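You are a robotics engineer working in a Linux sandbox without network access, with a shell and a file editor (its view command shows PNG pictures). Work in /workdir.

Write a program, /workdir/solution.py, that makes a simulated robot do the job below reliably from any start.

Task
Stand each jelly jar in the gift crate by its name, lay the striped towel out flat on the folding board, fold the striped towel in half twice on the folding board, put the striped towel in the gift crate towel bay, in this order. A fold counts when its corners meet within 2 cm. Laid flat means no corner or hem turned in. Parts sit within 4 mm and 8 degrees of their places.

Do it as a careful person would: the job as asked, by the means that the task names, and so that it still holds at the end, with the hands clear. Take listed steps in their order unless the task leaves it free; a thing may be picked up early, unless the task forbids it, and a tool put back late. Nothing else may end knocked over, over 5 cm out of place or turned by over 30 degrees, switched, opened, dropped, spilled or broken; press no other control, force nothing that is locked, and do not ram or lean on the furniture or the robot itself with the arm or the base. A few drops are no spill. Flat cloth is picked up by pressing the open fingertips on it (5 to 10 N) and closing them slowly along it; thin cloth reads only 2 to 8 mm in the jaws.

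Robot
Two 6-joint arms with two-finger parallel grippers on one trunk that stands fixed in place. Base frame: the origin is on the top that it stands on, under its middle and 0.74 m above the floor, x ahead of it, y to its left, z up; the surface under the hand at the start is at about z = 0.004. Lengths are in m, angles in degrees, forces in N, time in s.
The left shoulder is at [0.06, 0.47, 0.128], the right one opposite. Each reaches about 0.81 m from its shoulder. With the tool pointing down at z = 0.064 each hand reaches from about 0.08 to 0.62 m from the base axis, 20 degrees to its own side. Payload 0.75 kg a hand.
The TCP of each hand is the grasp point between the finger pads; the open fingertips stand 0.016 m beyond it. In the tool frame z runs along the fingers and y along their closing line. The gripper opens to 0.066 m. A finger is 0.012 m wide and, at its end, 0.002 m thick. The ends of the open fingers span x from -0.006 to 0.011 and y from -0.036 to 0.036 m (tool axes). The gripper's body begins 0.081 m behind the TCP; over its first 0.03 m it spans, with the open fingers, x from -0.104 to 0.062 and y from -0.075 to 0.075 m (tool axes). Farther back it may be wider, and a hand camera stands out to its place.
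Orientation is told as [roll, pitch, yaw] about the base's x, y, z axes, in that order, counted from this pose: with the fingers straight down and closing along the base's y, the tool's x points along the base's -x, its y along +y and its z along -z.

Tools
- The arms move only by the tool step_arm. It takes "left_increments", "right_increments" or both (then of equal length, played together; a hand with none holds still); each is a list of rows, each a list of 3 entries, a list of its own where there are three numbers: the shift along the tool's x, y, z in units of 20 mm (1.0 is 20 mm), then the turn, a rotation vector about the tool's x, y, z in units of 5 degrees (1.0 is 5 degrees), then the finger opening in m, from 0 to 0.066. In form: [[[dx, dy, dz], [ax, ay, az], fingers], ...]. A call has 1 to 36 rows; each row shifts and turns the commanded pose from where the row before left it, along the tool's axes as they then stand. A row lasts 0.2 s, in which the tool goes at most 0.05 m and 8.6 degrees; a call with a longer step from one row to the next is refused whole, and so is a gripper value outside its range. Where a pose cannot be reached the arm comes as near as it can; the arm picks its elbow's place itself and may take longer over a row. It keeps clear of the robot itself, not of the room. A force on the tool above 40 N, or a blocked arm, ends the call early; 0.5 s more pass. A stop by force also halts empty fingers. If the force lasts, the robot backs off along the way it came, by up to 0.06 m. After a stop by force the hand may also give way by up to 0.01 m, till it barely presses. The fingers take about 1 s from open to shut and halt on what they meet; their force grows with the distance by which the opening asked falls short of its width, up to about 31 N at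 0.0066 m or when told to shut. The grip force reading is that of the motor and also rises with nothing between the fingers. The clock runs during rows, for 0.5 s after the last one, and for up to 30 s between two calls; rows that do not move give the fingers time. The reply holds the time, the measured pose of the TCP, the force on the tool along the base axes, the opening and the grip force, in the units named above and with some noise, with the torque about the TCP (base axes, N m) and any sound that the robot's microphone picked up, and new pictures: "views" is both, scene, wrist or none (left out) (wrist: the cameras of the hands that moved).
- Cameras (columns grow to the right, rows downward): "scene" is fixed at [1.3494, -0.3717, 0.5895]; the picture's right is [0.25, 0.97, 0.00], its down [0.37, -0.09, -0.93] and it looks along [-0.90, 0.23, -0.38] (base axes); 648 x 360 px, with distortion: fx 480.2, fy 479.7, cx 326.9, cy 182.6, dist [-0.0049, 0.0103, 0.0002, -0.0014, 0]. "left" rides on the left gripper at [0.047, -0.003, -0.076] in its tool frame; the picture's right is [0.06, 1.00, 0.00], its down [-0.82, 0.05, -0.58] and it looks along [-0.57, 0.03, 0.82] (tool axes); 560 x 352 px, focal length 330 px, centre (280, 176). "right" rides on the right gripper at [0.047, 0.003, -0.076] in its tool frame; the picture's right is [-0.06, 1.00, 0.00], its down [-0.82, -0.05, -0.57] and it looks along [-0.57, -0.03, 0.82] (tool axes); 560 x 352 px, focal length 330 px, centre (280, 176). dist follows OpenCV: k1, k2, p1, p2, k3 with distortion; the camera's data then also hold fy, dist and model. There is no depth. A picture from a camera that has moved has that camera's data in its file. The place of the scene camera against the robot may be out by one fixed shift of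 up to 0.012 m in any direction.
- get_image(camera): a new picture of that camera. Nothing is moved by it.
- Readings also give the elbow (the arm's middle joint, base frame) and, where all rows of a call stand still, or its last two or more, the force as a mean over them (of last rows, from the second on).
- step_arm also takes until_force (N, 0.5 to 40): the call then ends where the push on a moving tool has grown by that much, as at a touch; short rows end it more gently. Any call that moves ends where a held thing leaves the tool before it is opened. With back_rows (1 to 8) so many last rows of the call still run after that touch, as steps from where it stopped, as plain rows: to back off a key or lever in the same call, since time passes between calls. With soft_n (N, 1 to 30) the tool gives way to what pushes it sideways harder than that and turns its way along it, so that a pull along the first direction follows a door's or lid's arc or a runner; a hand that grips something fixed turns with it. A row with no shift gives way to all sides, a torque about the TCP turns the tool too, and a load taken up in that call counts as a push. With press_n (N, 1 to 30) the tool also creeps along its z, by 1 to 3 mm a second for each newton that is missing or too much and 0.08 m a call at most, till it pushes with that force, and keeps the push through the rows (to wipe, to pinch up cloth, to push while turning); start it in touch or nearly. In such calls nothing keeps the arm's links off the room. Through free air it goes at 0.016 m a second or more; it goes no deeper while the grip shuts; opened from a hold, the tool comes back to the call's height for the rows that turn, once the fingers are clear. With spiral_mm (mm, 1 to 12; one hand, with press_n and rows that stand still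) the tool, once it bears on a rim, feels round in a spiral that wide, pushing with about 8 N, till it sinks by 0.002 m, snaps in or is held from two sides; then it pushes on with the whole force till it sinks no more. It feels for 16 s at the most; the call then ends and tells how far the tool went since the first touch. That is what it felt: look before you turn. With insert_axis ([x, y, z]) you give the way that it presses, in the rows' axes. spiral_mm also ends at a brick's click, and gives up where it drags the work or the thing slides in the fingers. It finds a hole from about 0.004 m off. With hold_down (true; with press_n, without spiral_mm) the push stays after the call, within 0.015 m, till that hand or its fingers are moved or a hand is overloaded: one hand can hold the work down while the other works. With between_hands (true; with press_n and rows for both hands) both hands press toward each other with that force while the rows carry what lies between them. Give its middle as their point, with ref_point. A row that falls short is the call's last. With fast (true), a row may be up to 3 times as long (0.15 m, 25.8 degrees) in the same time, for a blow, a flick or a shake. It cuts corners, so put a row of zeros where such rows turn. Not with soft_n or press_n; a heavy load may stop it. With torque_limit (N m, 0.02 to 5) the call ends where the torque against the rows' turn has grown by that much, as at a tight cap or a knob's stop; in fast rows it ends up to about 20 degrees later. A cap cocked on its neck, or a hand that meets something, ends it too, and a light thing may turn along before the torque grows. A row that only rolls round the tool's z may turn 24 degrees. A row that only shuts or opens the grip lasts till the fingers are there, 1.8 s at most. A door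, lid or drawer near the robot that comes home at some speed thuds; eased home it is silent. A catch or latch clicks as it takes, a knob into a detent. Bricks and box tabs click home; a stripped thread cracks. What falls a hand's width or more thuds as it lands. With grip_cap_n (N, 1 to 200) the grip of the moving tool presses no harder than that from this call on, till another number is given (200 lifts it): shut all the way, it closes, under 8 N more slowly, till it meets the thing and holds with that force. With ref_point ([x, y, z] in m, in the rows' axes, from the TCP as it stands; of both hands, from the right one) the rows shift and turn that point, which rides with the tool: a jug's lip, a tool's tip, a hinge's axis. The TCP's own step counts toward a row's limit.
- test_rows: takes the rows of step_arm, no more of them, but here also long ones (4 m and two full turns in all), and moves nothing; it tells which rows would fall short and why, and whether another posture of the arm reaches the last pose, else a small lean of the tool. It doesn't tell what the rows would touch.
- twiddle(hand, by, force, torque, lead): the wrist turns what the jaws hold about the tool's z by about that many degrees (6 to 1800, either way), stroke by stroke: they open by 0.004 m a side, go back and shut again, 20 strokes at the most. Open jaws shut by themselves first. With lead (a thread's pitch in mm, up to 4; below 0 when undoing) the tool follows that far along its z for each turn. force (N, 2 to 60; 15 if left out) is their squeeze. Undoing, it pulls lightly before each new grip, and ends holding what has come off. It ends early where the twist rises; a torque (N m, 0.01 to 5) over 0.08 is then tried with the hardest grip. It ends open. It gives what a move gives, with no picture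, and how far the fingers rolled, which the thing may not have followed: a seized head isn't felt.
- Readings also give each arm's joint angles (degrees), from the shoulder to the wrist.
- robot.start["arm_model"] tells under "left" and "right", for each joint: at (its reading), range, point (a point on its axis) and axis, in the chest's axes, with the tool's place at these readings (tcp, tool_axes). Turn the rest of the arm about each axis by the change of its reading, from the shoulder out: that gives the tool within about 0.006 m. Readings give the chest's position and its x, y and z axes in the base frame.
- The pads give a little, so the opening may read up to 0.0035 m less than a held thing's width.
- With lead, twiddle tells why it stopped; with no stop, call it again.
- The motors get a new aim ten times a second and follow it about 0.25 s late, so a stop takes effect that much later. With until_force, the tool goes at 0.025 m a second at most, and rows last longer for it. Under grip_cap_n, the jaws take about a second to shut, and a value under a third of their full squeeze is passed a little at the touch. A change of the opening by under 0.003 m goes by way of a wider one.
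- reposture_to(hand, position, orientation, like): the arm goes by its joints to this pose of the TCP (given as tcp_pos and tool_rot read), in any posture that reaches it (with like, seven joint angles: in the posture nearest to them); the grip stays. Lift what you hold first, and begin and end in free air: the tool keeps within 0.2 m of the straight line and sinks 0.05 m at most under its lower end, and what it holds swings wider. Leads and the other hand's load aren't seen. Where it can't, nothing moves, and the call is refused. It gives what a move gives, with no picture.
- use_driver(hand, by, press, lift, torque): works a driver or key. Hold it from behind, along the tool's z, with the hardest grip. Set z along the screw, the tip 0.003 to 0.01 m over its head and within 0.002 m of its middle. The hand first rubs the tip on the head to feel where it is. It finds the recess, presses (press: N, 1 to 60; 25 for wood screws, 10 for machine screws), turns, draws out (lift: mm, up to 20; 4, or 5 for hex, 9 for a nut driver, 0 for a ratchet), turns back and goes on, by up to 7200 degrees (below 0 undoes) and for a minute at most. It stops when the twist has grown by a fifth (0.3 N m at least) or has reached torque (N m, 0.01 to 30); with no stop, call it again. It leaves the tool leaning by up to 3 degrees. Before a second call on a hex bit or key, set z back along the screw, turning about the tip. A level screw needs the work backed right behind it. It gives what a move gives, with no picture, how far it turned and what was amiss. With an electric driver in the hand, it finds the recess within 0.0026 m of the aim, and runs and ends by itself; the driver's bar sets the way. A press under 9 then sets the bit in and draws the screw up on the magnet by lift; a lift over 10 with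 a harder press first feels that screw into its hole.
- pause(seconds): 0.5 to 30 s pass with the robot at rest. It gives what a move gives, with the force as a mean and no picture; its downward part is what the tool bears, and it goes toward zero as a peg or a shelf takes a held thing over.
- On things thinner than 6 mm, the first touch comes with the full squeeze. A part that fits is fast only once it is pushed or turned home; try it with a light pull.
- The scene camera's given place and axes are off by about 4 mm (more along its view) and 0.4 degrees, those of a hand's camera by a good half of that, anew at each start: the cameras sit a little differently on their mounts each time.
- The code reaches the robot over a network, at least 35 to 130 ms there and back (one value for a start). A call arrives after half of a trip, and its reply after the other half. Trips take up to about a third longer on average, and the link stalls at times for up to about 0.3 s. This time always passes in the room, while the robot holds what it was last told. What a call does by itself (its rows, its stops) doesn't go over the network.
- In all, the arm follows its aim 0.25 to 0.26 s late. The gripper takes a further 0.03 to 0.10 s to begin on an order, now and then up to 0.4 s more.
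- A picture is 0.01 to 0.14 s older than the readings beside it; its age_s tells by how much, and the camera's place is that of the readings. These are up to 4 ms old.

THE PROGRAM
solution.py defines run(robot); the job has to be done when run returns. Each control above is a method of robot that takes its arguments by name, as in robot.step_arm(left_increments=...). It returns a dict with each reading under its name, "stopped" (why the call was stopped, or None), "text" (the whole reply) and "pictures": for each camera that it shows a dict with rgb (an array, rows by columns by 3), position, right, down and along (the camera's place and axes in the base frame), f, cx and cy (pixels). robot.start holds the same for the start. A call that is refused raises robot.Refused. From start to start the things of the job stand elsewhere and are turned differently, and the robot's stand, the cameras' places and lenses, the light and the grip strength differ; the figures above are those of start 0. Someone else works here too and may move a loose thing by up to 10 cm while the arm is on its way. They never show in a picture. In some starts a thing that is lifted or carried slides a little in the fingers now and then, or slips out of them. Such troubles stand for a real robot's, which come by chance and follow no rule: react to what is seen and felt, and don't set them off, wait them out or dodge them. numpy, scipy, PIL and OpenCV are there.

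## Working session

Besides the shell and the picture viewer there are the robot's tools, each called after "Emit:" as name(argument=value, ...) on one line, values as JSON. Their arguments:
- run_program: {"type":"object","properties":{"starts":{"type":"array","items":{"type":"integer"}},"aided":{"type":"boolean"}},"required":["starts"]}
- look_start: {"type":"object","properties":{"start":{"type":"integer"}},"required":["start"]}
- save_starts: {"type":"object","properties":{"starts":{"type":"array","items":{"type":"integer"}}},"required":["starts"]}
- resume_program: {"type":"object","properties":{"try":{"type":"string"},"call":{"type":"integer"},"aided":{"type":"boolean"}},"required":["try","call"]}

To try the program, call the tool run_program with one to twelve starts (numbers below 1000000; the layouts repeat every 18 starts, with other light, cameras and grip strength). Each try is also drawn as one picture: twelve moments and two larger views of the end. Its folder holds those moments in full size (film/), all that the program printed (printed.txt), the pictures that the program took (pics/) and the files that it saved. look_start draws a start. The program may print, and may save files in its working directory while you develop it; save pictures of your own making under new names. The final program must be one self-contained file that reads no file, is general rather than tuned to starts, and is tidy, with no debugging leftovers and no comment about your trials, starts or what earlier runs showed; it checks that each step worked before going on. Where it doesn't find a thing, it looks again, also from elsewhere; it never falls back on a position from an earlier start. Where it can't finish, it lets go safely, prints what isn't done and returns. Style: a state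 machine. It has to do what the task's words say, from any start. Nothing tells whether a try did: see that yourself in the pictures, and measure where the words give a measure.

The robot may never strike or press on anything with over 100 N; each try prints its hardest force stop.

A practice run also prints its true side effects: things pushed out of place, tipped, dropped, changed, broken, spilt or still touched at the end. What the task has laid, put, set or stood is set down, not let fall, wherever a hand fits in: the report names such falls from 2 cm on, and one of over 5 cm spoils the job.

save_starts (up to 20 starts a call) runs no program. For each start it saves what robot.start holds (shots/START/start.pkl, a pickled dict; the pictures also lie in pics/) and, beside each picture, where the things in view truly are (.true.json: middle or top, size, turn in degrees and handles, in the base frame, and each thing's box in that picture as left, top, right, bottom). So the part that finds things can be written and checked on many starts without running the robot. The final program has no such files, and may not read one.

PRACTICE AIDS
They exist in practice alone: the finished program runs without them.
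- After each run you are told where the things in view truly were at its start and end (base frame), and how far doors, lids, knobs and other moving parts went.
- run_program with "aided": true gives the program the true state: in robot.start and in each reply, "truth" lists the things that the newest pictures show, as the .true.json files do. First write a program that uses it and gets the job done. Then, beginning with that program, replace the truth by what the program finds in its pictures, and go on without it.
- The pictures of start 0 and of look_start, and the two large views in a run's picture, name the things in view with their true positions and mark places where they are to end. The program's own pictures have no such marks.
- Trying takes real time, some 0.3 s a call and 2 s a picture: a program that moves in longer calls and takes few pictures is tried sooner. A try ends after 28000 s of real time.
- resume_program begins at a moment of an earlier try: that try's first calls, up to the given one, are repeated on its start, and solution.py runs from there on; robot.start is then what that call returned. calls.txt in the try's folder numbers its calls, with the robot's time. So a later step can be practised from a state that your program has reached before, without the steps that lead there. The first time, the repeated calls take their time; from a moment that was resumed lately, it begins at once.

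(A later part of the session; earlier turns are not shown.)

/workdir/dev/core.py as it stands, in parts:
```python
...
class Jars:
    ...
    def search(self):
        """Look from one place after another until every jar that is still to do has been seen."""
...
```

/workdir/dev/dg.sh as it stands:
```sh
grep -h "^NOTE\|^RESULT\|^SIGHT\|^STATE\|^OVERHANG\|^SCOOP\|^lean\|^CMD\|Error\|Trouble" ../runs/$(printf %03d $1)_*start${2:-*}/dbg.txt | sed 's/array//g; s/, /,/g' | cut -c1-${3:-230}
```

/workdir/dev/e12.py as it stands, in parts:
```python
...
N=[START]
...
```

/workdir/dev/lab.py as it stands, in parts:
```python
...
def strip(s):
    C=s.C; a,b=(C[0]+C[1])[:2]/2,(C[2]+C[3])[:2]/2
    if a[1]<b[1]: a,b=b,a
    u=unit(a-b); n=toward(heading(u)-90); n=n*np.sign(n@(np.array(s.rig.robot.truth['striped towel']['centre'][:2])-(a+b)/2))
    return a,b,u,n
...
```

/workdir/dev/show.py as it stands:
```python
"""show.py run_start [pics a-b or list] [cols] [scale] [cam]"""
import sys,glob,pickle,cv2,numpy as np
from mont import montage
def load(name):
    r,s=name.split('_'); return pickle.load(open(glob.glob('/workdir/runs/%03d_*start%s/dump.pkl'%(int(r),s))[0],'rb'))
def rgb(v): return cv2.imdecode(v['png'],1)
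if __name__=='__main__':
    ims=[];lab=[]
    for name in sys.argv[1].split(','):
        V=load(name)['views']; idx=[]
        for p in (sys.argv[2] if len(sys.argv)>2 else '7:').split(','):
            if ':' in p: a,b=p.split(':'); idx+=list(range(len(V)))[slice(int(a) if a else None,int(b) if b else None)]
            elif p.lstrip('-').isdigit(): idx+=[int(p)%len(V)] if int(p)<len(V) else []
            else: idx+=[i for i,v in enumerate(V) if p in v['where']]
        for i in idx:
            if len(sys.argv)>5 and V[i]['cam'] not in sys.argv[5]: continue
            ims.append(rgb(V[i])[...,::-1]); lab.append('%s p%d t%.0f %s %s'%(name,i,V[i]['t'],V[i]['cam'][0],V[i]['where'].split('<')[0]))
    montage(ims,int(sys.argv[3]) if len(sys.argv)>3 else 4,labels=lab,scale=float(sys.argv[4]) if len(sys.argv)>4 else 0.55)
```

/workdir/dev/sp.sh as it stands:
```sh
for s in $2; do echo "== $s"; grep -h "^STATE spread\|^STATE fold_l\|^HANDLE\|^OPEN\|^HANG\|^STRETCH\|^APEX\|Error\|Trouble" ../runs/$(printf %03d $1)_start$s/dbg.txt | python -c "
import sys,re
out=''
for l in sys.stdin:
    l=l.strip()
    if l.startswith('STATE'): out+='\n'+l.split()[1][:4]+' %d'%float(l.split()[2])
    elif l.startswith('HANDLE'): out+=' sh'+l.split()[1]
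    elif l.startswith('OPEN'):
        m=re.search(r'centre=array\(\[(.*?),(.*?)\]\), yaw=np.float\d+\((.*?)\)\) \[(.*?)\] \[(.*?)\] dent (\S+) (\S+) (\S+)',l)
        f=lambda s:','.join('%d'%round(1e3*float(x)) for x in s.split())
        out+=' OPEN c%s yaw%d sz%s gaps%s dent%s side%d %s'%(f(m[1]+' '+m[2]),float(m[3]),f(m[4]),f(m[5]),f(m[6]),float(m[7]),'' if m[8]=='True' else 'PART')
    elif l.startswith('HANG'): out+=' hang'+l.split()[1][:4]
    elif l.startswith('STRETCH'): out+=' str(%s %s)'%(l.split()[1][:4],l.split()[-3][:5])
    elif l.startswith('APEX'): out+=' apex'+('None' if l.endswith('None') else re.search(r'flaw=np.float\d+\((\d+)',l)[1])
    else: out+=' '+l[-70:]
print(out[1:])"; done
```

```bash
cd /workdir/dev; for s in 0 1 3 4 5 8 10 12 13 15 16 17; do echo "== $s"; grep -h "^STATE spread\|^HANDLE\|^SHAKE\|^PINCH\|^APEX\|Error\|Trouble" ../runs/075_start$s/dbg.txt | python -c "
import sys,re
out=''
for l in sys.stdin:
    l=l.strip()
    if l.startswith('STATE'): t=float(l.split()[2])
    elif l.startswith('HANDLE'): out+=' =%s@%d'%(l.split()[1],t)
    elif l.startswith('SHAKE'):
        w=l.split(); k=[i for i,x in enumerate(w) if x.startswith('[')]
        out+='\n '+w[1][:4]+' '+' '.join(w[2:k[0]])+' '+w[k[0]]
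        for a,b in zip(k,k[1:]):
            A,B=eval(w[a]),eval(w[b])
            out+=' '+w[b-1][0]+(w[b] if max(abs(x-y) for x,y in zip(A,B))>25 else '')
        if 'LOST' in l: out+=' LOST'
    elif l.startswith('APEX'): out+=' apex'+('None' if l.endswith('None') else re.search(r'flaw=np.float\d+\((\d+)',l)[1])
    else: out+='\n '+l.replace(', ',',')[:110]
print(out)"; done
```

```text
== 0
 =0.2@33
 corn p16 2:86 [370,346,27,119] z X x
 diag p23 1:61 2:76 [43,60,75,129] z X x[45,56,77,90] apexNone =0.34@141
 corn p34 2:33 [363,281,-6,190] X[352,202,-4,178] x[368,279,-4,197] z
 diag p41 0:13 2:32 [0,176,-15,193] X x z apex8
 edge p49 0:11 3:16 [-5,174,208,12] X x =0.76@281
 edge p57 1:59 2:14 [193,3,9,205] X x =0.87@330 =0.87@355 =0.87@375 =0.87@400
 edge p71 1:3 2:43 [174,-1,44,151] X x =0.72@449
 corn p80 3:34 [285,351,185,-21] x z X
 diag p87 1:9 3:35 [160,8,177,-28] x[152,10,148,-29] z[158,7,181,-25] X apex9
 edge p95 1:7 2:20 [161,4,13,207] x[169,7,12,137] z[163,4,14,211]
== 1
 =0.26@32
 corn p16 1:15 [-18,1,266,237] X x z
 diag p23 3:8 1:15 [-21,-4,174,4] X x z apexNone =0.65@134
 edge p33 2:21 1:20 [205,12,13,204] X x =0.87@179 =0.89@202 =0.87@222 =0.88@245
 edge p47 3:21 0:25 [12,201,209,12] X x =0.88@297 =0.99@323 =1.01@345
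 PINCH 0.159 0.04 p57 drawn [22,19,23,17] w [0.0035,0.0041] off [1,3] =0.99@378
 PINCH 0.159 0.056 p60 drawn [25,22,18,42] w [0.0078,0.0023] off [0,4] =0.96@411 =1.0@432 =1.01@456
== 3
 =0.25@33
 corn p16 3:47 [293,295,111,-27] z X x[294,294,108,-27]
 diag p23 0:14 3:46 [6,168,110,-32] z X x apexNone =0.61@137
 corn p34 1:34 [130,-21,282,260] X[117,-22,249,332] x[188,-21,296,365] z
 diag p41 3:36 1:36 [180,-14,196,-9] X x z[185,-8,197,-11] apex9
 edge p49 3:39 0:20 [4,198,228,-10] X x =0.97@280 =0.99@302
 PINCH 0.135 0.046 p56 drawn [17,27,22,17] w [0.005,0.0052] off [-4,1] =0.97@333
 PINCH 0.15 0.036 p59 drawn [18,17,19,13] w [0.0024,0.0024] off [0,4] =0.97@362
 PINCH 0.135 0.04 p62 drawn [16,23,20,14] w [0.002,0.0022] off [-2,4] =0.98@393 =0.99@414 =0.99@436
== 4
 =0.23@33
 corn p16 3:30 [210,308,173,5] X[225,252,176,8] x[214,295,178,10] z
 diag p23 1:35 3:25 [153,-3,134,0] X x z apexNone =0.53@141
 corn p34 1:30 [206,11,287,372] x z X[204,9,293,332]
 diag p41 3:85 1:27 [137,20,222,71] x z X apexNone =0.46@261
 corn p52 2:36 [334,298,-13,192] z[377,294,-9,196] X x
 diag p59 0:44 2:33 [-14,197,-20,150] z X x apex95
 edge p67 0:42 3:20 [-18,186,197,17] z X =0.75@403
 edge p76 1:24 2:22 [202,26,9,200] z X =0.87@455 =0.95@478 =0.94@499
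== 5
 =0.19@33
 corn p16 2:43 [323,275,23,58] x z X
 diag p23 0:45 2:31 [-9,192,19,11] x z X apexNone =0.39@139
 corn p33 1:68 [113,61,299,323] z X[106,63,294,274] x[119,62,301,312]
 diag p40 2:45 1:65 [114,44,-34,193] z X[113,44,-33,162] x apexNone =0.82@253
 edge p51 3:30 0:22 [3,196,199,20] z X =0.83@300 =0.92@323 =0.92@342 =0.99@364
 PINCH 0.135 0.04 p62 drawn [19,21,22,13] w [0.0038,0.003] off [1,2] =0.96@395
 PINCH 0.159 0.04 p66 drawn [21,15,12,13] w [0.0046,0.0046] off [3,3] =0.95@432 =0.98@455
 edge p75 3:36 0:23 [11,201,196,34] z X =0.84@506
== 8
 =0.21@33
 corn p15 3:40 [165,207,122,35] x z X[179,185,157,41]
 diag p22 1:17 3:41 [182,-14,83,40] x[152,-19,83,49] z[183,-15,79,45] X apex9
 edge p30 1:16 2:15 [192,-15,13,186] x z =0.72@183
 edge p39 0:24 3:24 [14,194,187,14] x z =0.3@230
 corn p48 0:15 [1,181,324,235] z X[0,165,276,229] x[-1,179,320,229]
 diag p55 2:30 0:16 [-6,162,-3,153] z X x[-5,137,-3,143] apex20
 edge p63 2:32 1:23 [187,15,-12,172] z X =0.75@383
 corn p72 0:16 [0,195,334,256] X[1,185,294,248] x z
 diag p79 2:38 0:16 [-6,187,-8,149] X x z[-5,190,-5,161] apex10
 edge p87 2:39 1:22 [203,19,-14,172] X x
== 10
 =0.24@32
 corn p15 0:40 [-12,100,279,213] X x[-13,106,290,221] z
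 diag p22 1:318 0:40 [-35,94,265,230] X x z apex55
 edge p30 3:303 3:42 [238,265,165,33] X x =0.28@183
 corn p38 0:22 [-15,216,388,291] x z X
 diag p45 2:41 0:22 [-24,204,-3,192] x z X[-27,168,2,131] apex9
 edge p53 2:40 1:24 [183,11,1,109] x z =0.44@315
 corn p61 2:26 [365,288,-12,183] z X[331,292,-13,186] x[368,292,-13,184]
 diag p68 1:42 2:18 [170,-33,-19,19] z X x apexNone =0.47@438
 corn p78 0:36 [-12,174,353,276] X[-10,177,303,271] x[-10,188,363,297] z
 diag p85 2:40 0:39 [-14,171,-1,191] X x z apex11
 edge p93 2:37 1:15 [191,12,-2,198] X x
== 12
 =0.23@33
 corn p15 3:38 [220,286,143,15] z X[191,270,156,15] x
 diag p22 0:37 3:35 [9,98,115,11] z X x =0.29@139
 corn p32 2:42 [368,298,-2,197] X[329,276,-4,194] x[373,297,-3,197] z
 diag p41 1:100 2:35 [104,90,-4,198] X x z[105,90,-4,201] apex17
 edge p49 1:104 3:21 [112,78,197,12] X x =0.51@291 =0.51@309
 corn p61 2:44 [378,297,-23,199] x z X
 diag p68 0:92 2:37 [90,93,-26,139] x[90,91,-27,112] z[91,96,-26,149] X apex11
 edge p76 0:84 3:21 [52,93,199,8] x[95,97,193,1] z =0.58@446
 corn p85 2:41 [348,289,-19,190] z X x
 diag p92 0:40 2:36 [-21,121,-19,143] z X x apex10
 edge p100 0:36 3:13 [-23,134,206,5] z X[-29,169,209,10]
== 13
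 =0.25@32
 corn p16 1:28 [108,-26,299,371] X[189,-27,287,374] x z
 diag p23 2:42 1:33 [190,-29,36,107] X x z apex5
 edge p31 2:49 0:26 [15,196,46,106] X x =0.56@180
 corn p40 0:9 [2,169,346,289] x z X[0,169,320,284]
 diag p47 2:29 0:12 [1,148,-10,181] x z X apex27
 edge p55 2:28 1:46 [169,33,-9,188] x z =0.82@323
 edge p64 3:25 0:24 [18,204,196,-7] x z =0.87@373 =0.9@398 =0.92@418 =0.98@440
 edge p78 2:25 1:30 [206,16,13,191] x z =0.86@488 =0.91@510
== 15
 =0.24@33
 corn p16 3:44 [192,215,76,-21] z X x[192,226,86,-25]
 diag p23 1:40 3:41 [130,-10,113,-31] z X x apex7
 edge p31 1:34 2:20 [205,-4,13,201] z X =0.92@167 =1.0@192
 PINCH 0.135 0.04 p38 drawn [43,28,17,20] w [0.0022,0.0022] off [9,1] =0.97@222
 PINCH 0.159 0.04 p41 drawn [11,10,21,15] w [0.0025,0.0025] off [2,4] =0.98@253
 PINCH 0.159 0.056 p44 drawn [23,22,20,16] w [0.0065,0.0025] off [1,3] =0.98@290
== 16
 =0.21@32
 corn p16 3:23 [238,281,123,18] X x z
 diag p23 1:55 3:21 [147,-14,116,10] X x z apex7
 edge p31 1:51 2:23 [189,38,11,201] X x[184,40,12,155] =0.78@165
 edge p40 0:16 3:22 [18,188,202,11] X x =0.86@215 =0.86@238 =0.84@257 =1.0@279 =1.0@299
 PINCH 0.159 0.04 p53 drawn [23,16,23,17] w [0.0022,0.0052] off [5,2] =0.98@338
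 PINCH 0.159 0.056 p56 drawn [28,20,23,33] w [0.0063,0.0026] off [3,5] =0.92@374 =0.98@397 =1.0@419
 PINCH 0.135 0.046 p63 drawn [23,17,21,19] w [0.0052,0.0056] off [4,2] =0.95@454 =0.98@475 =1.0@497
== 17
 =0.26@34
 corn p16 2:19 [352,264,-6,171] x z X
 diag p23 0:19 2:25 [-8,69,-19,163] x z X apex10
 edge p31 0:19 3:24 [-16,44,199,13] x z =0.64@177
 edge p40 0:23 3:38 [-19,59,166,32] x[-17,58,137,32] z[-16,62,167,33] =0.6@238
 corn p49 2:44 [342,271,3,200] z X[337,233,4,204] x[360,270,4,202]
 diag p56 0:33 2:41 [10,90,-6,185] z X x apex52
 edge p64 0:31 3:39 [12,83,174,30] z X[11,71,150,31] =0.67@384
 edge p73 1:39 2:27 [172,32,9,196] z X =0.8@435
 edge p82 1:35 2:28 [150,39,-11,162] z X =0.73@488
 corn p91 0:23 [-22,181,372,284] X x z
 diag p98 2:26 0:28 [-28,166,2,177] X x z apex55
 edge p106 2:24 1:32 [191,-8,6,193] X x
```

```bash
cd /workdir/dev; for s in 1 3 15 16; do echo == $s; ./dg.sh 75 $s 260 | grep -v "tip \|STATE\|SIGHT\|OVERH\|NOTE UP\|TOP\|SCOOPED\|^lean" | sed 's/,np.True_,Frame.*//; s/RESULT (0.116,0.344)/STRIP/; s/RESULT (0.116,0.15)/PACK/' | cut -c1-215; done; ./sp.sh 75 "0 1 4 5 13 16" | grep "OPEN\|==" | cut -c1-120
```

```text
== 1
NOTE VARIANT 0.135 0.046
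NOTE PINCHED t488 [[288,62,12],[287,-211,13]] [0.002,0.0017] C [[401,-257,5],[185,-251,17],[180,99,8],[400,98,9]] 0.03
NOTE DOWN t498 [[207,60,12],[204,-209,13]] [0.002,0.0017] C [[320,-258,5],[313,-257,5],[322,97,5],[321,96,12]] 0.026
STRIP 0-1 [6,-1,0] 3-2 [-1,-2,7] 0-3 [-2,-354,-7] 1-2 [-9,-355,0] spread 356 open 0.53 top 18 c0 [0.319,-0.258,0.005] ('| size',[131,355],'gaps',[0,3,4,2],'dent',4
STRIP 0-1 [5,-1,1] 3-2 [-1,-2,7] 0-3 [-1,-354,-6] 1-2 [-7,-355,0] spread 356 open 0.52 top 18 c0 [0.318,-0.31,0.006] ('| size',[130,356],'gaps',[1,2,3,2],'dent',3
NOTE TURNED t559 [[295,401,242],[255,33,17]] [0.0658,0.0023] C [[320,46,27],[314,43,30],[320,45,5],[319,44,13]] 0.03
PACK 0-1 [3,7,-10] 3-2 [1,0,3] 0-3 [0,8,4] 1-2 [-2,1,17] spread 17 open 0.26 top 22 c0 [0.318,0.056,0.012] ('| size',[127,179],'gaps',[3,2,1,2],'dent',3
NOTE pressed tilt 7.78 z 7.3 Fz 9.6 Tx 0.12 xy [0.2699 0.0392] w 40.0
NOTE GRASPED t586 [[270,24,10],[292,-409,241]] [0.0046,0.0661] C [[299,40,40],[302,8,43],[307,37,26],[309,36,28]] 0.043
NOTE LEFT BEHIND [np.int64(0),np.int64(0),np.int64(0)]
NOTE PEEK t588 [[271,-23,73],[292,-409,241]] [0.0046,0.0661] C [[308,-5,96],[304,-41,102],[310,-15,85],[312,-17,88]] 0.103
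NOTE LIFTED t592 [[270,95,252],[292,-409,241]] [0.0046,0.0661] C [[308,107,278],[300,71,280],[308,98,265],[310,95,267]] 0.284
NOTE MID t598 [[359,260,118],[292,-409,242]] [0.0046,0.0661] C [[349,302,143],[376,287,153],[355,299,129],[359,301,131]] 0.153
NOTE IN t602 [[300,259,25],[292,-409,242]] [0.0046,0.0661] C [[285,299,50],[310,287,63],[286,297,29],[291,300,35]] 0.063
NOTE OPENED t604 [[282,262,22],[292,-409,242]] [0.0438,0.0661] C [[275,312,10],[279,309,32],[280,303,7],[279,305,10]] 0.043
PACK 0-1 [-4,4,-22] 3-2 [-1,2,3] 0-3 [-4,8,0] 1-2 [-1,6,25] spread 26 open 0.24 top 43 c0 [0.275,0.313,0.01] ('| size',[139,168],'gaps',[11,15,22,24],'dent',22
== 3
NOTE VARIANT 0.159 0.04
NOTE PINCHED t466 [[289,27,8],[293,-296,17]] [0.0024,0.0024] C [[185,-314,6],[402,-312,5],[399,44,5],[178,42,5]] 0.034
NOTE DOWN t475 [[203,20,12],[208,-294,12]] [0.0024,0.0024] C [[317,-313,5],[317,-313,7],[314,43,6],[312,44,5]] 0.027
STRIP 0-1 [-1,0,-1] 3-2 [-2,1,-1] 0-3 [4,-357,0] 1-2 [3,-356,0] spread 357 open 0.52 top 12 c0 [0.317,-0.313,0.005] ('| size',[128,353],'gaps',[2,6,4,3],'dent',5
STRIP 0-1 [-1,0,-2] 3-2 [-2,1,-1] 0-3 [3,-357,-1] 1-2 [2,-356,0] spread 357 open 0.52 top 12 c0 [0.318,-0.36,0.004] ('| size',[125,355],'gaps',[3,2,8,1],'dent',3
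NOTE TURNED t534 [[297,400,247],[252,-19,19]] [0.0656,0.0028] C [[304,4,23],[302,10,17],[316,-6,6],[314,-5,5]] 0.038
PACK 0-1 [2,-3,2] 3-2 [-1,1,-1] 0-3 [-9,13,8] 1-2 [-12,17,5] spread 21 open 0.27 top 26 c0 [0.306,0.009,0.013] ('| size',[131,178],'gaps',[2,1,11,5],'dent',7
NOTE pressed tilt 8.35 z 4.9 Fz 7.5 Tx 0.07 xy [ 0.271  -0.0036] w 40.0
NOTE GRASPED t561 [[266,-20,9],[299,-415,238]] [0.0028,0.066] C [[313,-24,23],[304,-9,24],[304,-5,6],[301,-4,5]] 0.041
NOTE OPENED t566 [[269,-6,22],[299,-416,239]] [0.0438,0.066] C [[300,12,17],[298,16,16],[302,0,6],[299,2,5]] 0.026
PACK 0-1 [2,-5,2] 3-2 [-3,2,-1] 0-3 [0,11,5] 1-2 [-5,18,2] spread 19 open 0.26 top 26 c0 [0.299,0.013,0.01] ('| size',[129,178],'gaps',[1,4,5,7],'dent',6
NOTE pressed tilt 7.82 z 4.8 Fz 8.5 Tx 0.01 xy [0.2563 0.0051] w 40.2
NOTE GRASPED t593 [[255,-11,7],[298,-416,238]] [0.004,0.066] C [[287,0,34],[289,-2,30],[298,-1,6],[295,1,5]] 0.034
NOTE LEFT BEHIND [np.int64(0),np.int64(508),np.int64(1205)]
NOTE PEEK t595 [[253,-59,71],[298,-416,238]] [0.0034,0.066] C [[286,-52,100],[289,-57,92],[299,1,6],[297,2,5]] 0.1
NOTE LIFTED t599 [[257,59,254],[298,-416,238]] [0.0034,0.066] C [[287,63,283],[289,59,275],[297,6,7],[296,3,5]] 0.283
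NOTE MID t605 [[371,211,122],[298,-416,239]] [0.0036,0.066] C [[352,243,145],[357,248,140],[431,54,5],[436,51,5]] 0.145
NOTE IN t608 [[313,208,25],[298,-416,239]] [0.0036,0.066] C [[290,238,45],[294,242,41],[431,54,5],[436,51,5]] 0.054
NOTE OPENED t610 [[295,210,21],[298,-416,239]] [0.0436,0.066] C [[292,255,20],[284,255,14],[431,54,5],[436,51,5]] 0.054
PACK 0-1 [8,0,6] 3-2 [5,-3,0] 0-3 [-144,204,15] 1-2 [-147,201,9] spread 255 open 0.31 top 54 c0 [0.292,0.255,0.02] ('| size',[180,187],'gaps',[12,169,8,55],'dent',58,np.False_,Frame(centre=([0.3802,0.1605]),yaw=np.f
== 15
NOTE VARIANT 0.135 0.046
NOTE PINCHED t323 [[308,3,21],[303,-269,22]] [0.0025,0.0022] C [[195,46,5],[407,48,8],[405,-307,5],[191,-308,5]] 0.041
NOTE DOWN t333 [[203,1,10],[205,-263,13]] [0.0025,0.0022] C [[304,49,7],[305,51,9],[308,-304,5],[290,-290,5]] 0.028
STRIP 0-1 [-1,-2,-3] 3-2 [-19,14,0] 0-3 [14,339,2] 1-2 [-4,355,5] spread 355 open 0.51 top 16 c0 [0.305,0.049,0.007] ('| size',[131,351],'gaps',[3,7,7,2],'dent',7
STRIP 0-1 [-1,-2,-2] 3-2 [-18,14,1] 0-3 [15,339,2] 1-2 [-2,355,5] spread 355 open 0.53 top 15 c0 [0.309,-0.005,0.007] ('| size',[128,355],'gaps',[1,3,3,4],'dent',4
NOTE TURNED t393 [[295,401,244],[251,-20,17]] [0.0655,0.0025] C [[309,-5,7],[310,-3,9],[298,-7,23],[277,-36,35]] 0.035
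PACK 0-1 [-1,-2,-2] 3-2 [-13,-10,12] 0-3 [22,9,-15] 1-2 [10,1,-1] spread 29 open 0.28 top 22 c0 [0.307,-0.004,0.007] ('| size',[136,180],'gaps',[11,8,6,4],'dent',10
NOTE pressed tilt 8.48 z 5.6 Fz 9.9 Tx 0.08 xy [ 0.268 -0.019] w 40.0
NOTE GRASPED t419 [[267,-31,8],[298,-415,242]] [0.0043,0.0659] C [[289,-11,20],[287,-9,22],[271,-25,34],[270,-26,42]] 0.042
NOTE LEFT BEHIND [np.int64(0),np.int64(0),np.int64(0)]
NOTE PEEK t421 [[270,-82,69],[298,-415,242]] [0.0043,0.0659] C [[289,-54,58],[292,-60,82],[275,-75,95],[274,-77,102]] 0.102
NOTE LIFTED t425 [[261,37,254],[298,-415,242]] [0.0043,0.0659] C [[281,64,244],[284,60,265],[266,41,280],[265,39,286]] 0.286
NOTE MID t430 [[374,204,124],[298,-415,242]] [0.004,0.0659] C [[346,231,103],[348,238,126],[360,219,148],[361,221,155]] 0.155
NOTE IN t433 [[314,203,27],[298,-415,243]] [0.004,0.0659] C [[305,236,16],[288,237,21],[295,217,50],[295,219,57]] 0.057
NOTE OPENED t435 [[297,204,21],[298,-415,243]] [0.0436,0.0659] C [[306,243,21],[290,247,18],[275,226,30],[274,229,35]] 0.035
PACK 0-1 [16,-4,3] 3-2 [-1,3,5] 0-3 [32,14,-14] 1-2 [15,21,-12] spread 38 open 0.24 top 35 c0 [0.306,0.243,0.021] ('| size',[144,178],'gaps',[15,25,14,18],'dent',17
== 16
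NOTE VARIANT 0.15 0.036
NOTE PINCHED t522 [[290,17,12],[288,-287,16]] [0.0022,0.0022] C [[184,42,5],[405,37,12],[398,-317,5],[180,-313,5]] 0.033
NOTE DOWN t532 [[204,13,14],[207,-281,13]] [0.0022,0.0019] C [[317,44,12],[319,42,13],[319,-313,8],[319,-312,7]] 0.028
STRIP 0-1 [-4,2,-1] 3-2 [0,1,-1] 0-3 [-4,355,5] 1-2 [0,354,5] spread 356 open 0.54 top 13 c0 [0.316,0.044,0.012] ('| size',[127,355],'gaps',[1,4,3,2],'dent',3
STRIP 0-1 [-3,2,-1] 3-2 [0,1,-2] 0-3 [-4,354,5] 1-2 [-1,353,4] spread 355 open 0.54 top 13 c0 [0.317,-0.005,0.012] ('| size',[126,355],'gaps',[1,1,7,2],'dent',2
NOTE TURNED t590 [[297,400,243],[252,-16,20]] [0.0659,0.0022] C [[317,-5,11],[320,-7,12],[311,-1,14],[313,-5,15]] 0.031
PACK 0-1 [-3,2,-1] 3-2 [4,-4,0] 0-3 [1,0,-2] 1-2 [8,-6,-1] spread 10 open 0.26 top 20 c0 [0.315,-0.004,0.008] ('| size',[129,178],'gaps',[3,2,7,2],'dent',4
NOTE pressed tilt 8.26 z 7.4 Fz 10.0 Tx 0.11 xy [ 0.2691 -0.015 ] w 40.3
NOTE GRASPED t618 [[268,-29,10],[298,-412,240]] [0.0048,0.0659] C [[304,-19,26],[311,-20,31],[305,-23,27],[313,-39,26]] 0.04
NOTE LEFT BEHIND [np.int64(0),np.int64(0),np.int64(0)]
NOTE PEEK t619 [[272,-74,71],[298,-412,240]] [0.0044,0.0659] C [[311,-71,83],[318,-75,86],[305,-80,91],[315,-96,81]] 0.104
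NOTE LIFTED t623 [[265,42,251],[298,-412,240]] [0.0044,0.0659] C [[305,45,261],[312,40,264],[300,34,270],[310,22,258]] 0.281
NOTE MID t630 [[359,212,123],[298,-412,241]] [0.0044,0.0659] C [[342,245,128],[345,255,135],[363,247,144],[375,260,134]] 0.154
NOTE IN t634 [[302,209,26],[298,-412,241]] [0.0044,0.0659] C [[291,242,22],[297,253,45],[298,245,44],[315,254,38]] 0.057
NOTE OPENED t636 [[286,211,20],[298,-412,241]] [0.044,0.0659] C [[279,246,22],[279,256,31],[280,249,32],[280,250,34]] 0.044
PACK 0-1 [0,-10,-9] 3-2 [0,1,2] 0-3 [-1,-4,-12] 1-2 [-1,7,-1] spread 13 open 0.25 top 44 c0 [0.279,0.246,0.022] ('| size',[134,170],'gaps',[17,14,2,3],'dent',11
== 0
spre 281 sh0.76 OPEN c253,-116 yaw-1 sz229,341 gaps20,10,45,2 dent43 side-1 
spre 330 sh0.87 OPEN c362,-63 yaw0 sz223,353 gaps1,5,8,3 dent5 side1 
spre 355 sh0.87 OPEN c289,-81 yaw0 sz221,353 gaps1,5,1,1 dent3 side1 
spre 375 sh0.87 OPEN c354,-92 yaw0 sz220,354 gaps1,5,2,1 dent2 side-1 
spre 400 sh0.87 OPEN c225,-78 yaw0 sz219,355 gaps0,4,3,4 dent4 side1 
== 1
spre 179 sh0.87 OPEN c256,-90 yaw-2 sz228,352 gaps3,8,7,4 dent10 side-1 
spre 202 sh0.89 OPEN c293,-82 yaw0 sz225,355 gaps3,3,3,5 dent5 side-1 
spre 222 sh0.87 OPEN c231,-78 yaw-1 sz221,354 gaps2,2,4,2 dent4 side1 
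spre 245 sh0.88 OPEN c355,-93 yaw-1 sz225,354 gaps5,4,4,5 dent4 side-1 
spre 297 sh0.88 OPEN c351,-82 yaw-2 sz225,353 gaps9,4,1,4 dent9 side-1 
spre 323 sh0.99 OPEN c233,-86 yaw-2 sz252,354 gaps3,1,7,2 dent5 side1 
spre 345 sh1.01 OPEN c289,-91 yaw0 sz254,355 gaps2,4,2,1 dent2 side1 
spre 378 sh0.99 OPEN c288,-89 yaw0 sz253,350 gaps1,3,3,1 dent3 side-1 
spre 411 sh0.96 OPEN c289,-92 yaw0 sz248,352 gaps6,3,5,3 dent17 side1 
spre 432 sh1.0 OPEN c351,-94 yaw0 sz253,354 gaps2,2,2,2 dent2 side-1 
spre 456 sh1.01 OPEN c287,-76 yaw0 sz253,355 gaps3,2,3,2 dent3 side1 
== 4
spre 403 sh0.75 OPEN c386,-152 yaw0 sz215,348 gaps4,32,16,16 dent28 side1 
spre 455 sh0.87 OPEN c253,-131 yaw2 sz227,353 gaps7,6,6,8 dent10 side-1 
spre 478 sh0.95 OPEN c287,-137 yaw0 sz248,355 gaps3,4,4,20 dent19 side-1 
spre 499 sh0.94 OPEN c232,-128 yaw1 sz247,353 gaps5,4,3,12 dent16 side-1 
== 5
spre 253 sh0.82 OPEN c373,-205 yaw11 sz236,361 gaps2,89,15,25 dent60 side1 
spre 300 sh0.83 OPEN c251,-182 yaw1 sz222,352 gaps5,7,6,15 dent18 side-1 
spre 323 sh0.92 OPEN c289,-192 yaw1 sz245,355 gaps6,3,2,13 dent24 side-1 
spre 342 sh0.92 OPEN c246,-178 yaw2 sz243,353 gaps10,3,2,9 dent15 side-1 
spre 364 sh0.99 OPEN c297,-184 yaw1 sz250,355 gaps2,4,3,2 dent5 side1 
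spre 395 sh0.96 OPEN c296,-186 yaw1 sz247,353 gaps6,5,1,10 dent6 side-1 
spre 432 sh0.95 OPEN c302,-186 yaw1 sz247,350 gaps8,6,2,10 dent8 side-1 
spre 455 sh0.98 OPEN c245,-175 yaw1 sz249,353 gaps3,3,250,3 dent5 side1 
spre 506 sh0.84 OPEN c248,-178 yaw3 sz222,354 gaps3,3,2,14 dent19 side-1 
== 13
spre 323 sh0.82 OPEN c234,-171 yaw-5 sz237,350 gaps47,6,21,31 dent36 side-1 
spre 373 sh0.87 OPEN c365,-111 yaw0 sz222,355 gaps4,2,4,5 dent6 side1 
spre 398 sh0.9 OPEN c306,-123 yaw0 sz232,354 gaps0,5,23,3 dent8 side1 
spre 418 sh0.92 OPEN c372,-137 yaw1 sz238,353 gaps0,6,9,2 dent8 side1 
spre 440 sh0.98 OPEN c302,-121 yaw0 sz250,353 gaps1,3,18,2 dent12 side1 
spre 488 sh0.86 OPEN c251,-134 yaw2 sz225,354 gaps4,2,16,15 dent14 side-1 
spre 510 sh0.91 OPEN c298,-134 yaw0 sz232,355 gaps4,2,5,12 dent10 side-1 
== 16
spre 165 sh0.78 OPEN c369,-140 yaw0 sz227,336 gaps1,5,37,17 dent44 side1 
spre 215 sh0.86 OPEN c248,-121 yaw1 sz221,355 gaps4,1,2,14 dent9 side-1 
spre 238 sh0.86 OPEN c291,-141 yaw2 sz221,354 gaps3,2,1,7 dent8 side-1 
spre 257 sh0.84 OPEN c227,-130 yaw1 sz213,354 gaps2,1,0,10 dent6 side-1 
spre 279 sh1.0 OPEN c272,-135 yaw2 sz253,355 gaps2,1,2,4 dent3 side-1 
spre 299 sh1.0 OPEN c291,-142 yaw1 sz253,354 gaps2,2,1,1 dent3 side-1 
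spre 338 sh0.98 OPEN c290,-143 yaw1 sz250,352 gaps4,1,2,2 dent3 side-1 
spre 374 sh0.92 OPEN c294,-144 yaw0 sz236,354 gaps3,5,2,11 dent11 side-1 
spre 397 sh0.98 OPEN c236,-124 yaw0 sz248,354 gaps4,2,4,3 dent4 side-1 
spre 419 sh1.0 OPEN c293,-134 yaw1 sz252,355 gaps3,1,1,1 dent2 side-1 
spre 454 sh0.95 OPEN c293,-135 yaw0 sz242,353 gaps5,1,3,10 dent8 side-1 
spre 475 sh0.98 OPEN c239,-122 yaw1 sz248,354 gaps3,2,4,3 dent4 side1 
spre 497 sh1.0 OPEN c292,-135 yaw0 sz252,355 gaps2,2,1,2 dent2 side-1 
```

```bash
cd /workdir/dev; python show.py 75_1,75_3,75_15,75_16 '-8:' 8 0.45
```

```text
(no output)
```

View /workdir/tmp/m.png

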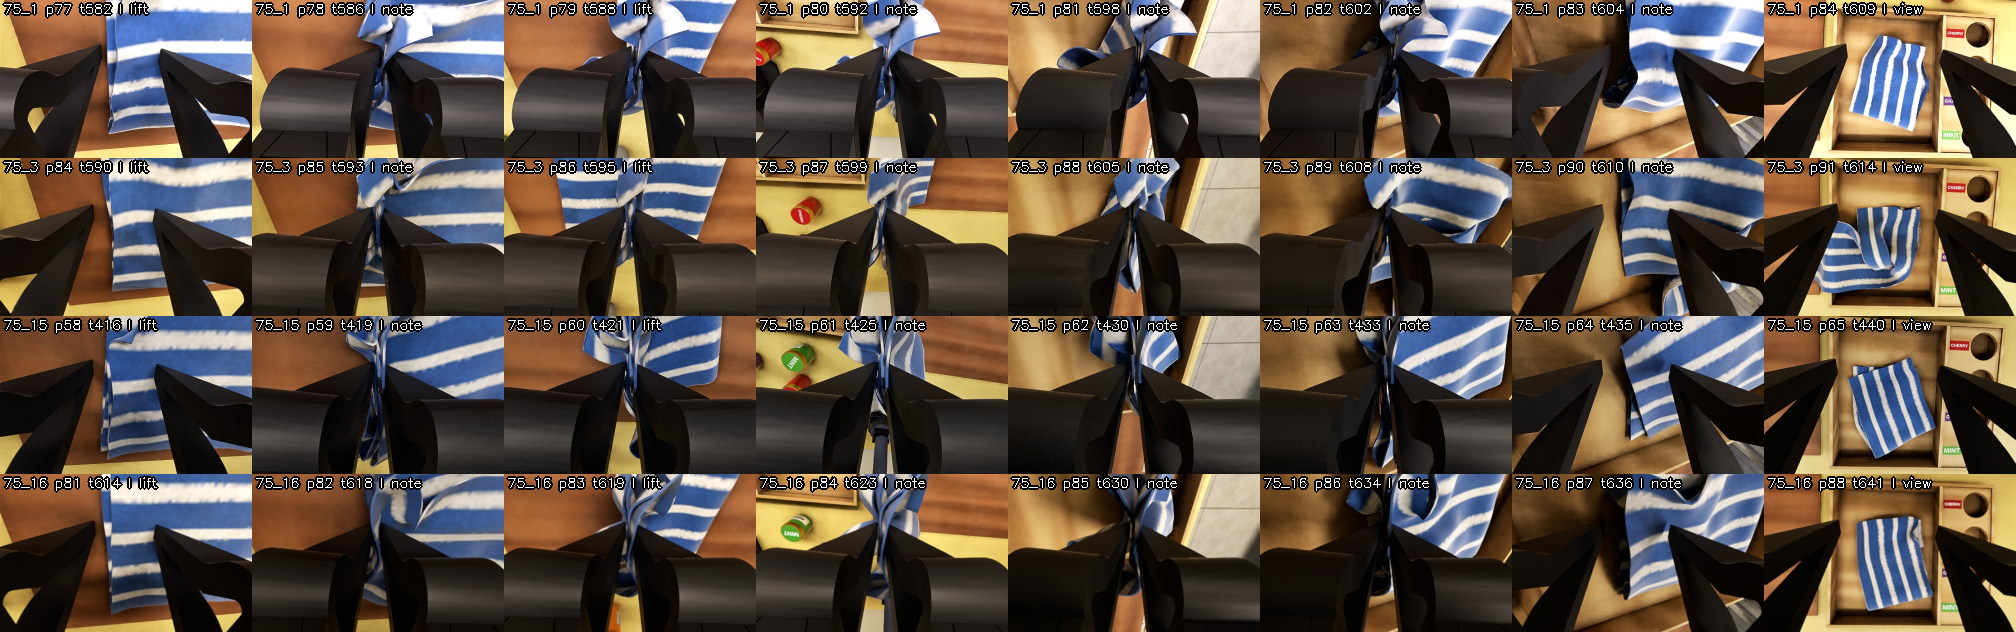

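```bash
cd /workdir/dev; python - <<'E'
import pickle,glob,re,collections
T=collections.Counter();N=collections.Counter();R=collections.Counter()
for s in (0,4,8,10,12,13,17):
    d='../runs/075_start%d/'%s
    log=pickle.load(open(d+'dump.pkl','rb'))['log']
    L=[l for l in open(d+'dbg.txt') if l.startswith('#')]
    t0=0
    for l,r in zip(L,log):
        w=l.split(); t=r.get('time',t0); k=w[4] if 'PIC' in w[2] else w[2]
        k=('PIC ' if 'PIC' in w[2] else '')+'<'.join(k.split('<')[:2])
        T[k]+=t-t0;N[k]+=1;t0=t
        m=re.search(r' [LR](\d+) \[',l); R[k]+=int(m[1]) if m else 0
tot=sum(T.values())
for k,v in T.most_common(28): print('%-34s %4.1f%% n=%d avg %.1f rows %.1f'%(k,100*v/tot,N[k],v/N[k],R[k]/N[k]))
E
grep -n "stop" ../runs/075_start8/dbg.txt | grep -v "stops so far" | cut -c1-300 | head -3; grep -h "stopped" ../runs/075_start15/dbg.txt | cut -c1-300| head -3;  python show.py 75_8 '38:44' 3 0.7
```

```text
shake<loosen                       14.8% n=184 avg 3.3 rows 10.9
travel<view                        10.6% n=119 avg 3.6 rows 14.6
pinch<take                         10.2% n=143 avg 2.9 rows 6.0
travel<close_look                   8.0% n=81 avg 4.0 rows 15.7
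carry<lay                           5.9% n=96 avg 2.5 rows 8.7
travel<park                         5.8% n=78 avg 3.0 rows 11.4
press<pinch                         5.6% n=155 avg 1.5 rows 3.9
close_in<come_down                  5.3% n=246 avg 0.9 rows 1.3
carry<hand_over                     4.2% n=32 avg 5.3 rows 22.9
carry<open_diagonal                 3.1% n=88 avg 1.4 rows 3.8
travel<survey                       2.8% n=42 avg 2.7 rows 10.0
open_diagonal<handle                2.6% n=22 avg 4.8 rows 3.0
release<open_diagonal               2.4% n=21 avg 4.5 rows 7.0
carry<hang                          2.3% n=22 avg 4.3 rows 18.1
come_down<pinch                     2.1% n=71 avg 1.2 rows 2.4
settle<lay                          2.0% n=95 avg 0.8 rows 1.0
carry<lay_flat                      1.7% n=26 avg 2.6 rows 9.8
lift_off<release                    1.6% n=53 avg 1.2 rows 3.0
release<lay_flat                    1.3% n=26 avg 2.1 rows 7.0
come_down<drag                      1.2% n=11 avg 4.4 rows 15.9
drag<draw                           1.1% n=22 avg 2.0 rows 6.3
travel<look_down                    0.9% n=14 avg 2.6 rows 7.6
release<put_down                    0.8% n=6 avg 5.5 rows 7.0
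loosen<lay_flat                     0.8% n=26 avg 1.2 rows 3.0
hand_over<handle                    0.8% n=22 avg 1.4 rows 4.0
loosen<hang                         0.7% n=22 avg 1.2 rows 3.0
loosen<open_diagonal                0.6% n=22 avg 1.2 rows 3.0
free_hands<run                      0.4% n=14 avg 1.0 rows 2.0
77:#63 t101 pinch<take<hand_over {'press_n': 7} L10 [0.1555, -0.1073, 0.0237] [1.2, -2.5, -97.3] F[-0.8, 2.6, 1.6] w0.0134 stopped in row 6 (left hand): the held thing left the tool; the commanded pose is now the measured one
#175 t316 pinch<fold_lengthwise<fold_lengthwise {'press_n': 13} L10 [0.3046, 0.0098, 0.0189] [-0.4, 1.7, -90.3] F[-1.0, 2.7, 0.5] w0.0115 R10 [0.3023, -0.2684, 0.0212] [0.5, 0.2, 91.8] F[2.6, 3.4, 1.5] w0.0144 stopped in row 6 (right hand): the held thing left the tool; the commanded pose is now the
#213 t379 scoop<fold_across<fold_across {'press_n': 2, 'insert_axis': [9.86457893897549e-09, -0.8480480907270489, 0.5299192524011047]} R4 [0.2539, -0.3528, 0.0424] [59.0, -1.6, 0.1] F[-0.7, 2.8, 3.4] w0.0659 stopped in row 4 (right hand): the force on the tool passed its limit at 40 N (the readings 
```

View /workdir/tmp/m.png

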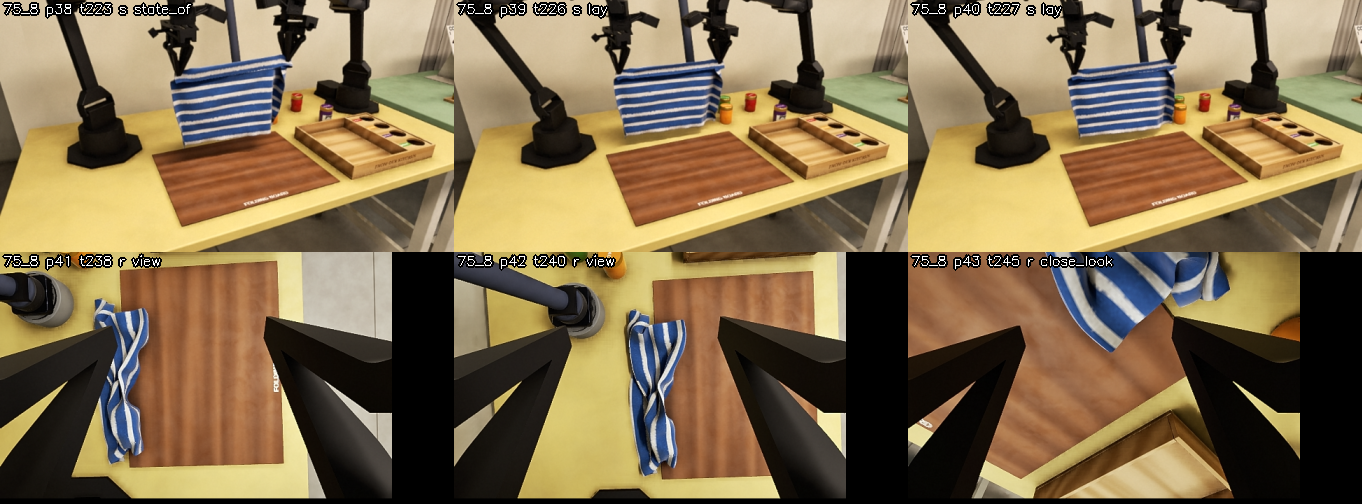

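```bash
cd /workdir/dev; grep -A7 "PIC39 " ../runs/075_start8/dbg.txt | cut -c1-520; echo; grep -h "stopped in row" ../runs/075*/dbg.txt ../runs/069*/dbg.txt | python -c "
import sys,re,collections
c=collections.Counter()
for l in sys.stdin: c[(l.split()[2],re.search(r'hand\): (.{38})',l)[1])]+=1
for k,v in c.most_common(): print(v,k)"; grep -h -B1 "release<open_diag" ../runs/075_start0/dbg.txt | cut -c1-150 | head -6;  grep -h "scoop.*limit" ../runs/0[67]*/dbg.txt | cut -c1-500; grep -B6 -A3 "^#213" ../runs/075_start15/dbg.txt | cut -c1-260
```

```text
#140 t226 PIC39 scene lay<lay_flat<handle [[0.151, -0.003, 0.214], [0.131, 0.012, 0.038], [0.157, -0.291, 0.047], [0.153, -0.296, 0.219]] 0.1 0.248
#141 t227 carry<lay<lay_flat  L11 [0.1329, 0.0104, 0.2503] [-3.3, -3.7, -94.3] F[-2.4, 5.5, -6.2] w0.0046 R11 [0.1396, -0.2755, 0.2486] [-0.2, -4.8, 89.9] F[-0.7, 5.0, -6.2] w0.0029 stopped in row 2 (left hand): the force on the tool passed its limit at 40 N (the readings are from after the stop); the commanded pose is now the measured one stops so far: 1, the hardest at 40 N
#142 t227 PIC40 scene lay<lay_flat<handle [[0.147, -0.007, 0.214], [0.148, 0.014, 0.035], [0.156, -0.291, 0.044], [0.153, -0.294, 0.218]] 0.11 0.248
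#143 t229 release<lay_flat<handle  L7 [0.1575, 0.014, 0.2511] [-3.6, -2.6, -93.7] F[-3.9, 14.4, -7.4] w0.0497 R7 [0.1636, -0.2821, 0.2483] [-0.1, -3.3, 89.5] F[-4.6, -3.8, -6.1] w0.0497  stops so far: 1, the hardest at 40 N
#144 t230 lift_off<release<lay_flat  L3 [0.1597, 0.0137, 0.3105] [-2.6, -4.0, -94.8] F[-5.0, 14.8, -9.5] w0.0497 R3 [0.1651, -0.2803, 0.3076] [-1.3, -1.6, 89.4] F[-1.8, -4.9, -7.9] w0.0497  stops so far: 1, the hardest at 40 N
STATE spread 230.0
#145 t233 travel<park<make_way  L11 [0.2966, 0.3982, 0.2723] [-3.9, -0.9, -31.9] F[6.5, -2.6, 3.8] w0.0658  stops so far: 1, the hardest at 40 N
#146 t238 travel<view<find  R25 [0.3079, -0.1388, 0.3897] [0.5, 35.5, -92.2] F[-8.5, -6.4, -9.7] w0.066  stops so far: 1, the hardest at 40 N

33 ('carry<insert<move_one', 'the force on the tool changed by as mu')
5 ('open_diagonal<handle<spread', 'the held thing left the tool; the comm')
5 ('in', 'the held thing left the tool; the comm')
4 ('open_diagonal<handle<spread', 'the force on the tool changed by as mu')
4 ('in', 'the force on the tool changed by as mu')
4 ('carry<set_aside<move_one', 'the force on the tool changed by as mu')
3 ('pinch<fold_lengthwise<fold_lengthwise', 'the held thing left the tool; the comm')
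3 ('scoop<fold_across<fold_across', 'the force on the tool passed its limit')
1 ('trial<fold_lengthwise<run', 'the held thing left the tool; the comm')
1 ('pinch<take<hand_over', 'the held thing left the tool; the comm')
1 ('carry<lay<lay_flat', 'the force on the tool passed its limit')
1 ('carry<lay<lay_flat', 'the held thing left the tool; the comm')
1 ('carry<hand_over<handle', 'the held thing left the tool; the comm')
1 ('carry<lay<open_diagonal', 'the held thing left the tool; the comm')
1 ('bring<insert<move_one', 'the held thing left the tool; the comm')
1 ('release<lay_flat<open_diagonal', 'the arm was blocked (hand on the robot')
1 ('settle<lay<open_diagonal', 'the force on the tool passed its limit')
1 ('pinch<take_out<take_out', 'the held thing left the tool; the comm')
#80 t130 PIC25 scene lay<open_diagonal<handle [[0.219, 0.109, 0.008], [0.237, 0.055, 0.019], [0.261, -0.288, 0.005], [0.281, -0.211, 0.005]] 0.35 0.04
#81 t133 release<open_diagonal<handle  R7 [0.1884, -0.2902, 0.0292] [-0.6, 1.7, -92.5] F[-2.3, 0.0, 2.9] w0.0496 
#82 t134 lift_off<release<open_diagonal  R3 [0.1856, -0.2939, 0.0819] [-1.5, 0.1, -92.7] F[0.7, -1.8, -7.0] w0.0496 
--
#147 t234 PIC43 scene lay<open_diagonal<handle [[0.413, 0.082, 0.017], [0.247, -0.034, 0.005], [0.405, -0.32, 0.03], [0.23, -0.182, 0.008]] 0.53 0.039
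#148 t237 release<open_diagonal<handle  R7 [0.4142, -0.2839, 0.033] [-0.7, -1.1, 88.4] F[-3.7, -1.8, 1.2] w0.0507 
#405 t623 scoop<fold_across<fold_across {'press_n': 2, 'insert_axis': [1.1407887805940559e-08, -0.8480480672828168, 0.5299192845667637]} R4 [0.2465, -0.3552, 0.0303] [55.2, 0.0, 4.2] F[-0.5, 2.6, -4.2] w0.0655 stopped in row 4 (right hand): the force on the tool passed its limit at 40 N (the readings are from after the stop); the commanded pose is now the measured one stops so far: 1, the hardest at 40 N
#330 t487 scoop<fold_across<fold_across {'press_n': 2, 'insert_axis': [2.9410643010354885e-08, -0.848048113690697, 0.5299192514370372]} R4 [0.2647, -0.358, 0.0369] [57.2, -2.5, -6.8] F[-0.5, 2.5, 1.5] w0.066 stopped in row 4 (right hand): the force on the tool passed its limit at 40 N (the readings are from after the stop); the commanded pose is now the measured one stops so far: 2, the hardest at 40 N
#213 t379 scoop<fold_across<fold_across {'press_n': 2, 'insert_axis': [9.86457893897549e-09, -0.8480480907270489, 0.5299192524011047]} R4 [0.2539, -0.3528, 0.0424] [59.0, -1.6, 0.1] F[-0.7, 2.8, 3.4] w0.0659 stopped in row 4 (right hand): the force on the tool passed its limit at 40 N (the readings are from after the stop); the commanded pose is now the measured one stops so far: 1, the hardest at 40 N
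SIGHT -1
#209 t374 close_in<scoop<fold_across  R2 [0.2463, -0.3732, 0.064] [58.1, -0.3, 1.8] F[3.2, 0.0, 4.9] w0.0659 
#210 t375 close_in<scoop<fold_across  R1 [0.2502, -0.3689, 0.0537] [59.3, -1.0, 0.5] F[1.8, -2.6, 5.1] w0.0659 
#211 t376 close_in<scoop<fold_across  R1 [0.2483, -0.3663, 0.0456] [59.1, -1.1, 1.4] F[2.0, -1.3, 4.5] w0.0659 
#212 t377 scoop<fold_across<fold_across {'press_n': 2, 'insert_axis': [9.86457893897549e-09, -0.8480480907270489, 0.5299192524011047]} R4 [0.2476, -0.3661, 0.0431] [59.2, -1.0, 1.5] F[1.1, -1.4, 4.5] w0.0659 
NOTE tip touch in -12.3 side 1.1 z 2.1 at [251, -373, 2] [ 1.1 -1.4  4.5] 0.0659
#213 t379 scoop<fold_across<fold_across {'press_n': 2, 'insert_axis': [9.86457893897549e-09, -0.8480480907270489, 0.5299192524011047]} R4 [0.2539, -0.3528, 0.0424] [59.0, -1.6, 0.1] F[-0.7, 2.8, 3.4] w0.0659 stopped in row 4 (right hand): the force on the tool
#214 t380 scoop<fold_across<fold_across {'press_n': 3, 'insert_axis': [1.1256375046124791e-07, 0.5299192357568743, 0.8480480897364963]} R4 [0.256, -0.3501, 0.0427] [59.2, -1.7, -0.3] F[0.9, -1.9, 2.1] w0.0659  stops so far: 1, the hardest at 40 N
NOTE tip rim in 3.5 side -7.4 z 1.7 at [260, -357, 2] [ 0.9 -1.9  2.1] 0.0659
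#215 t380 PIC52 right scoop<fold_across<fold_across [[0.309, -0.005, 0.007], [0.31, -0.003, 0.009], [0.312, -0.358, 0.004], [0.293, -0.344, 0.005]] 0.53 0.015
```

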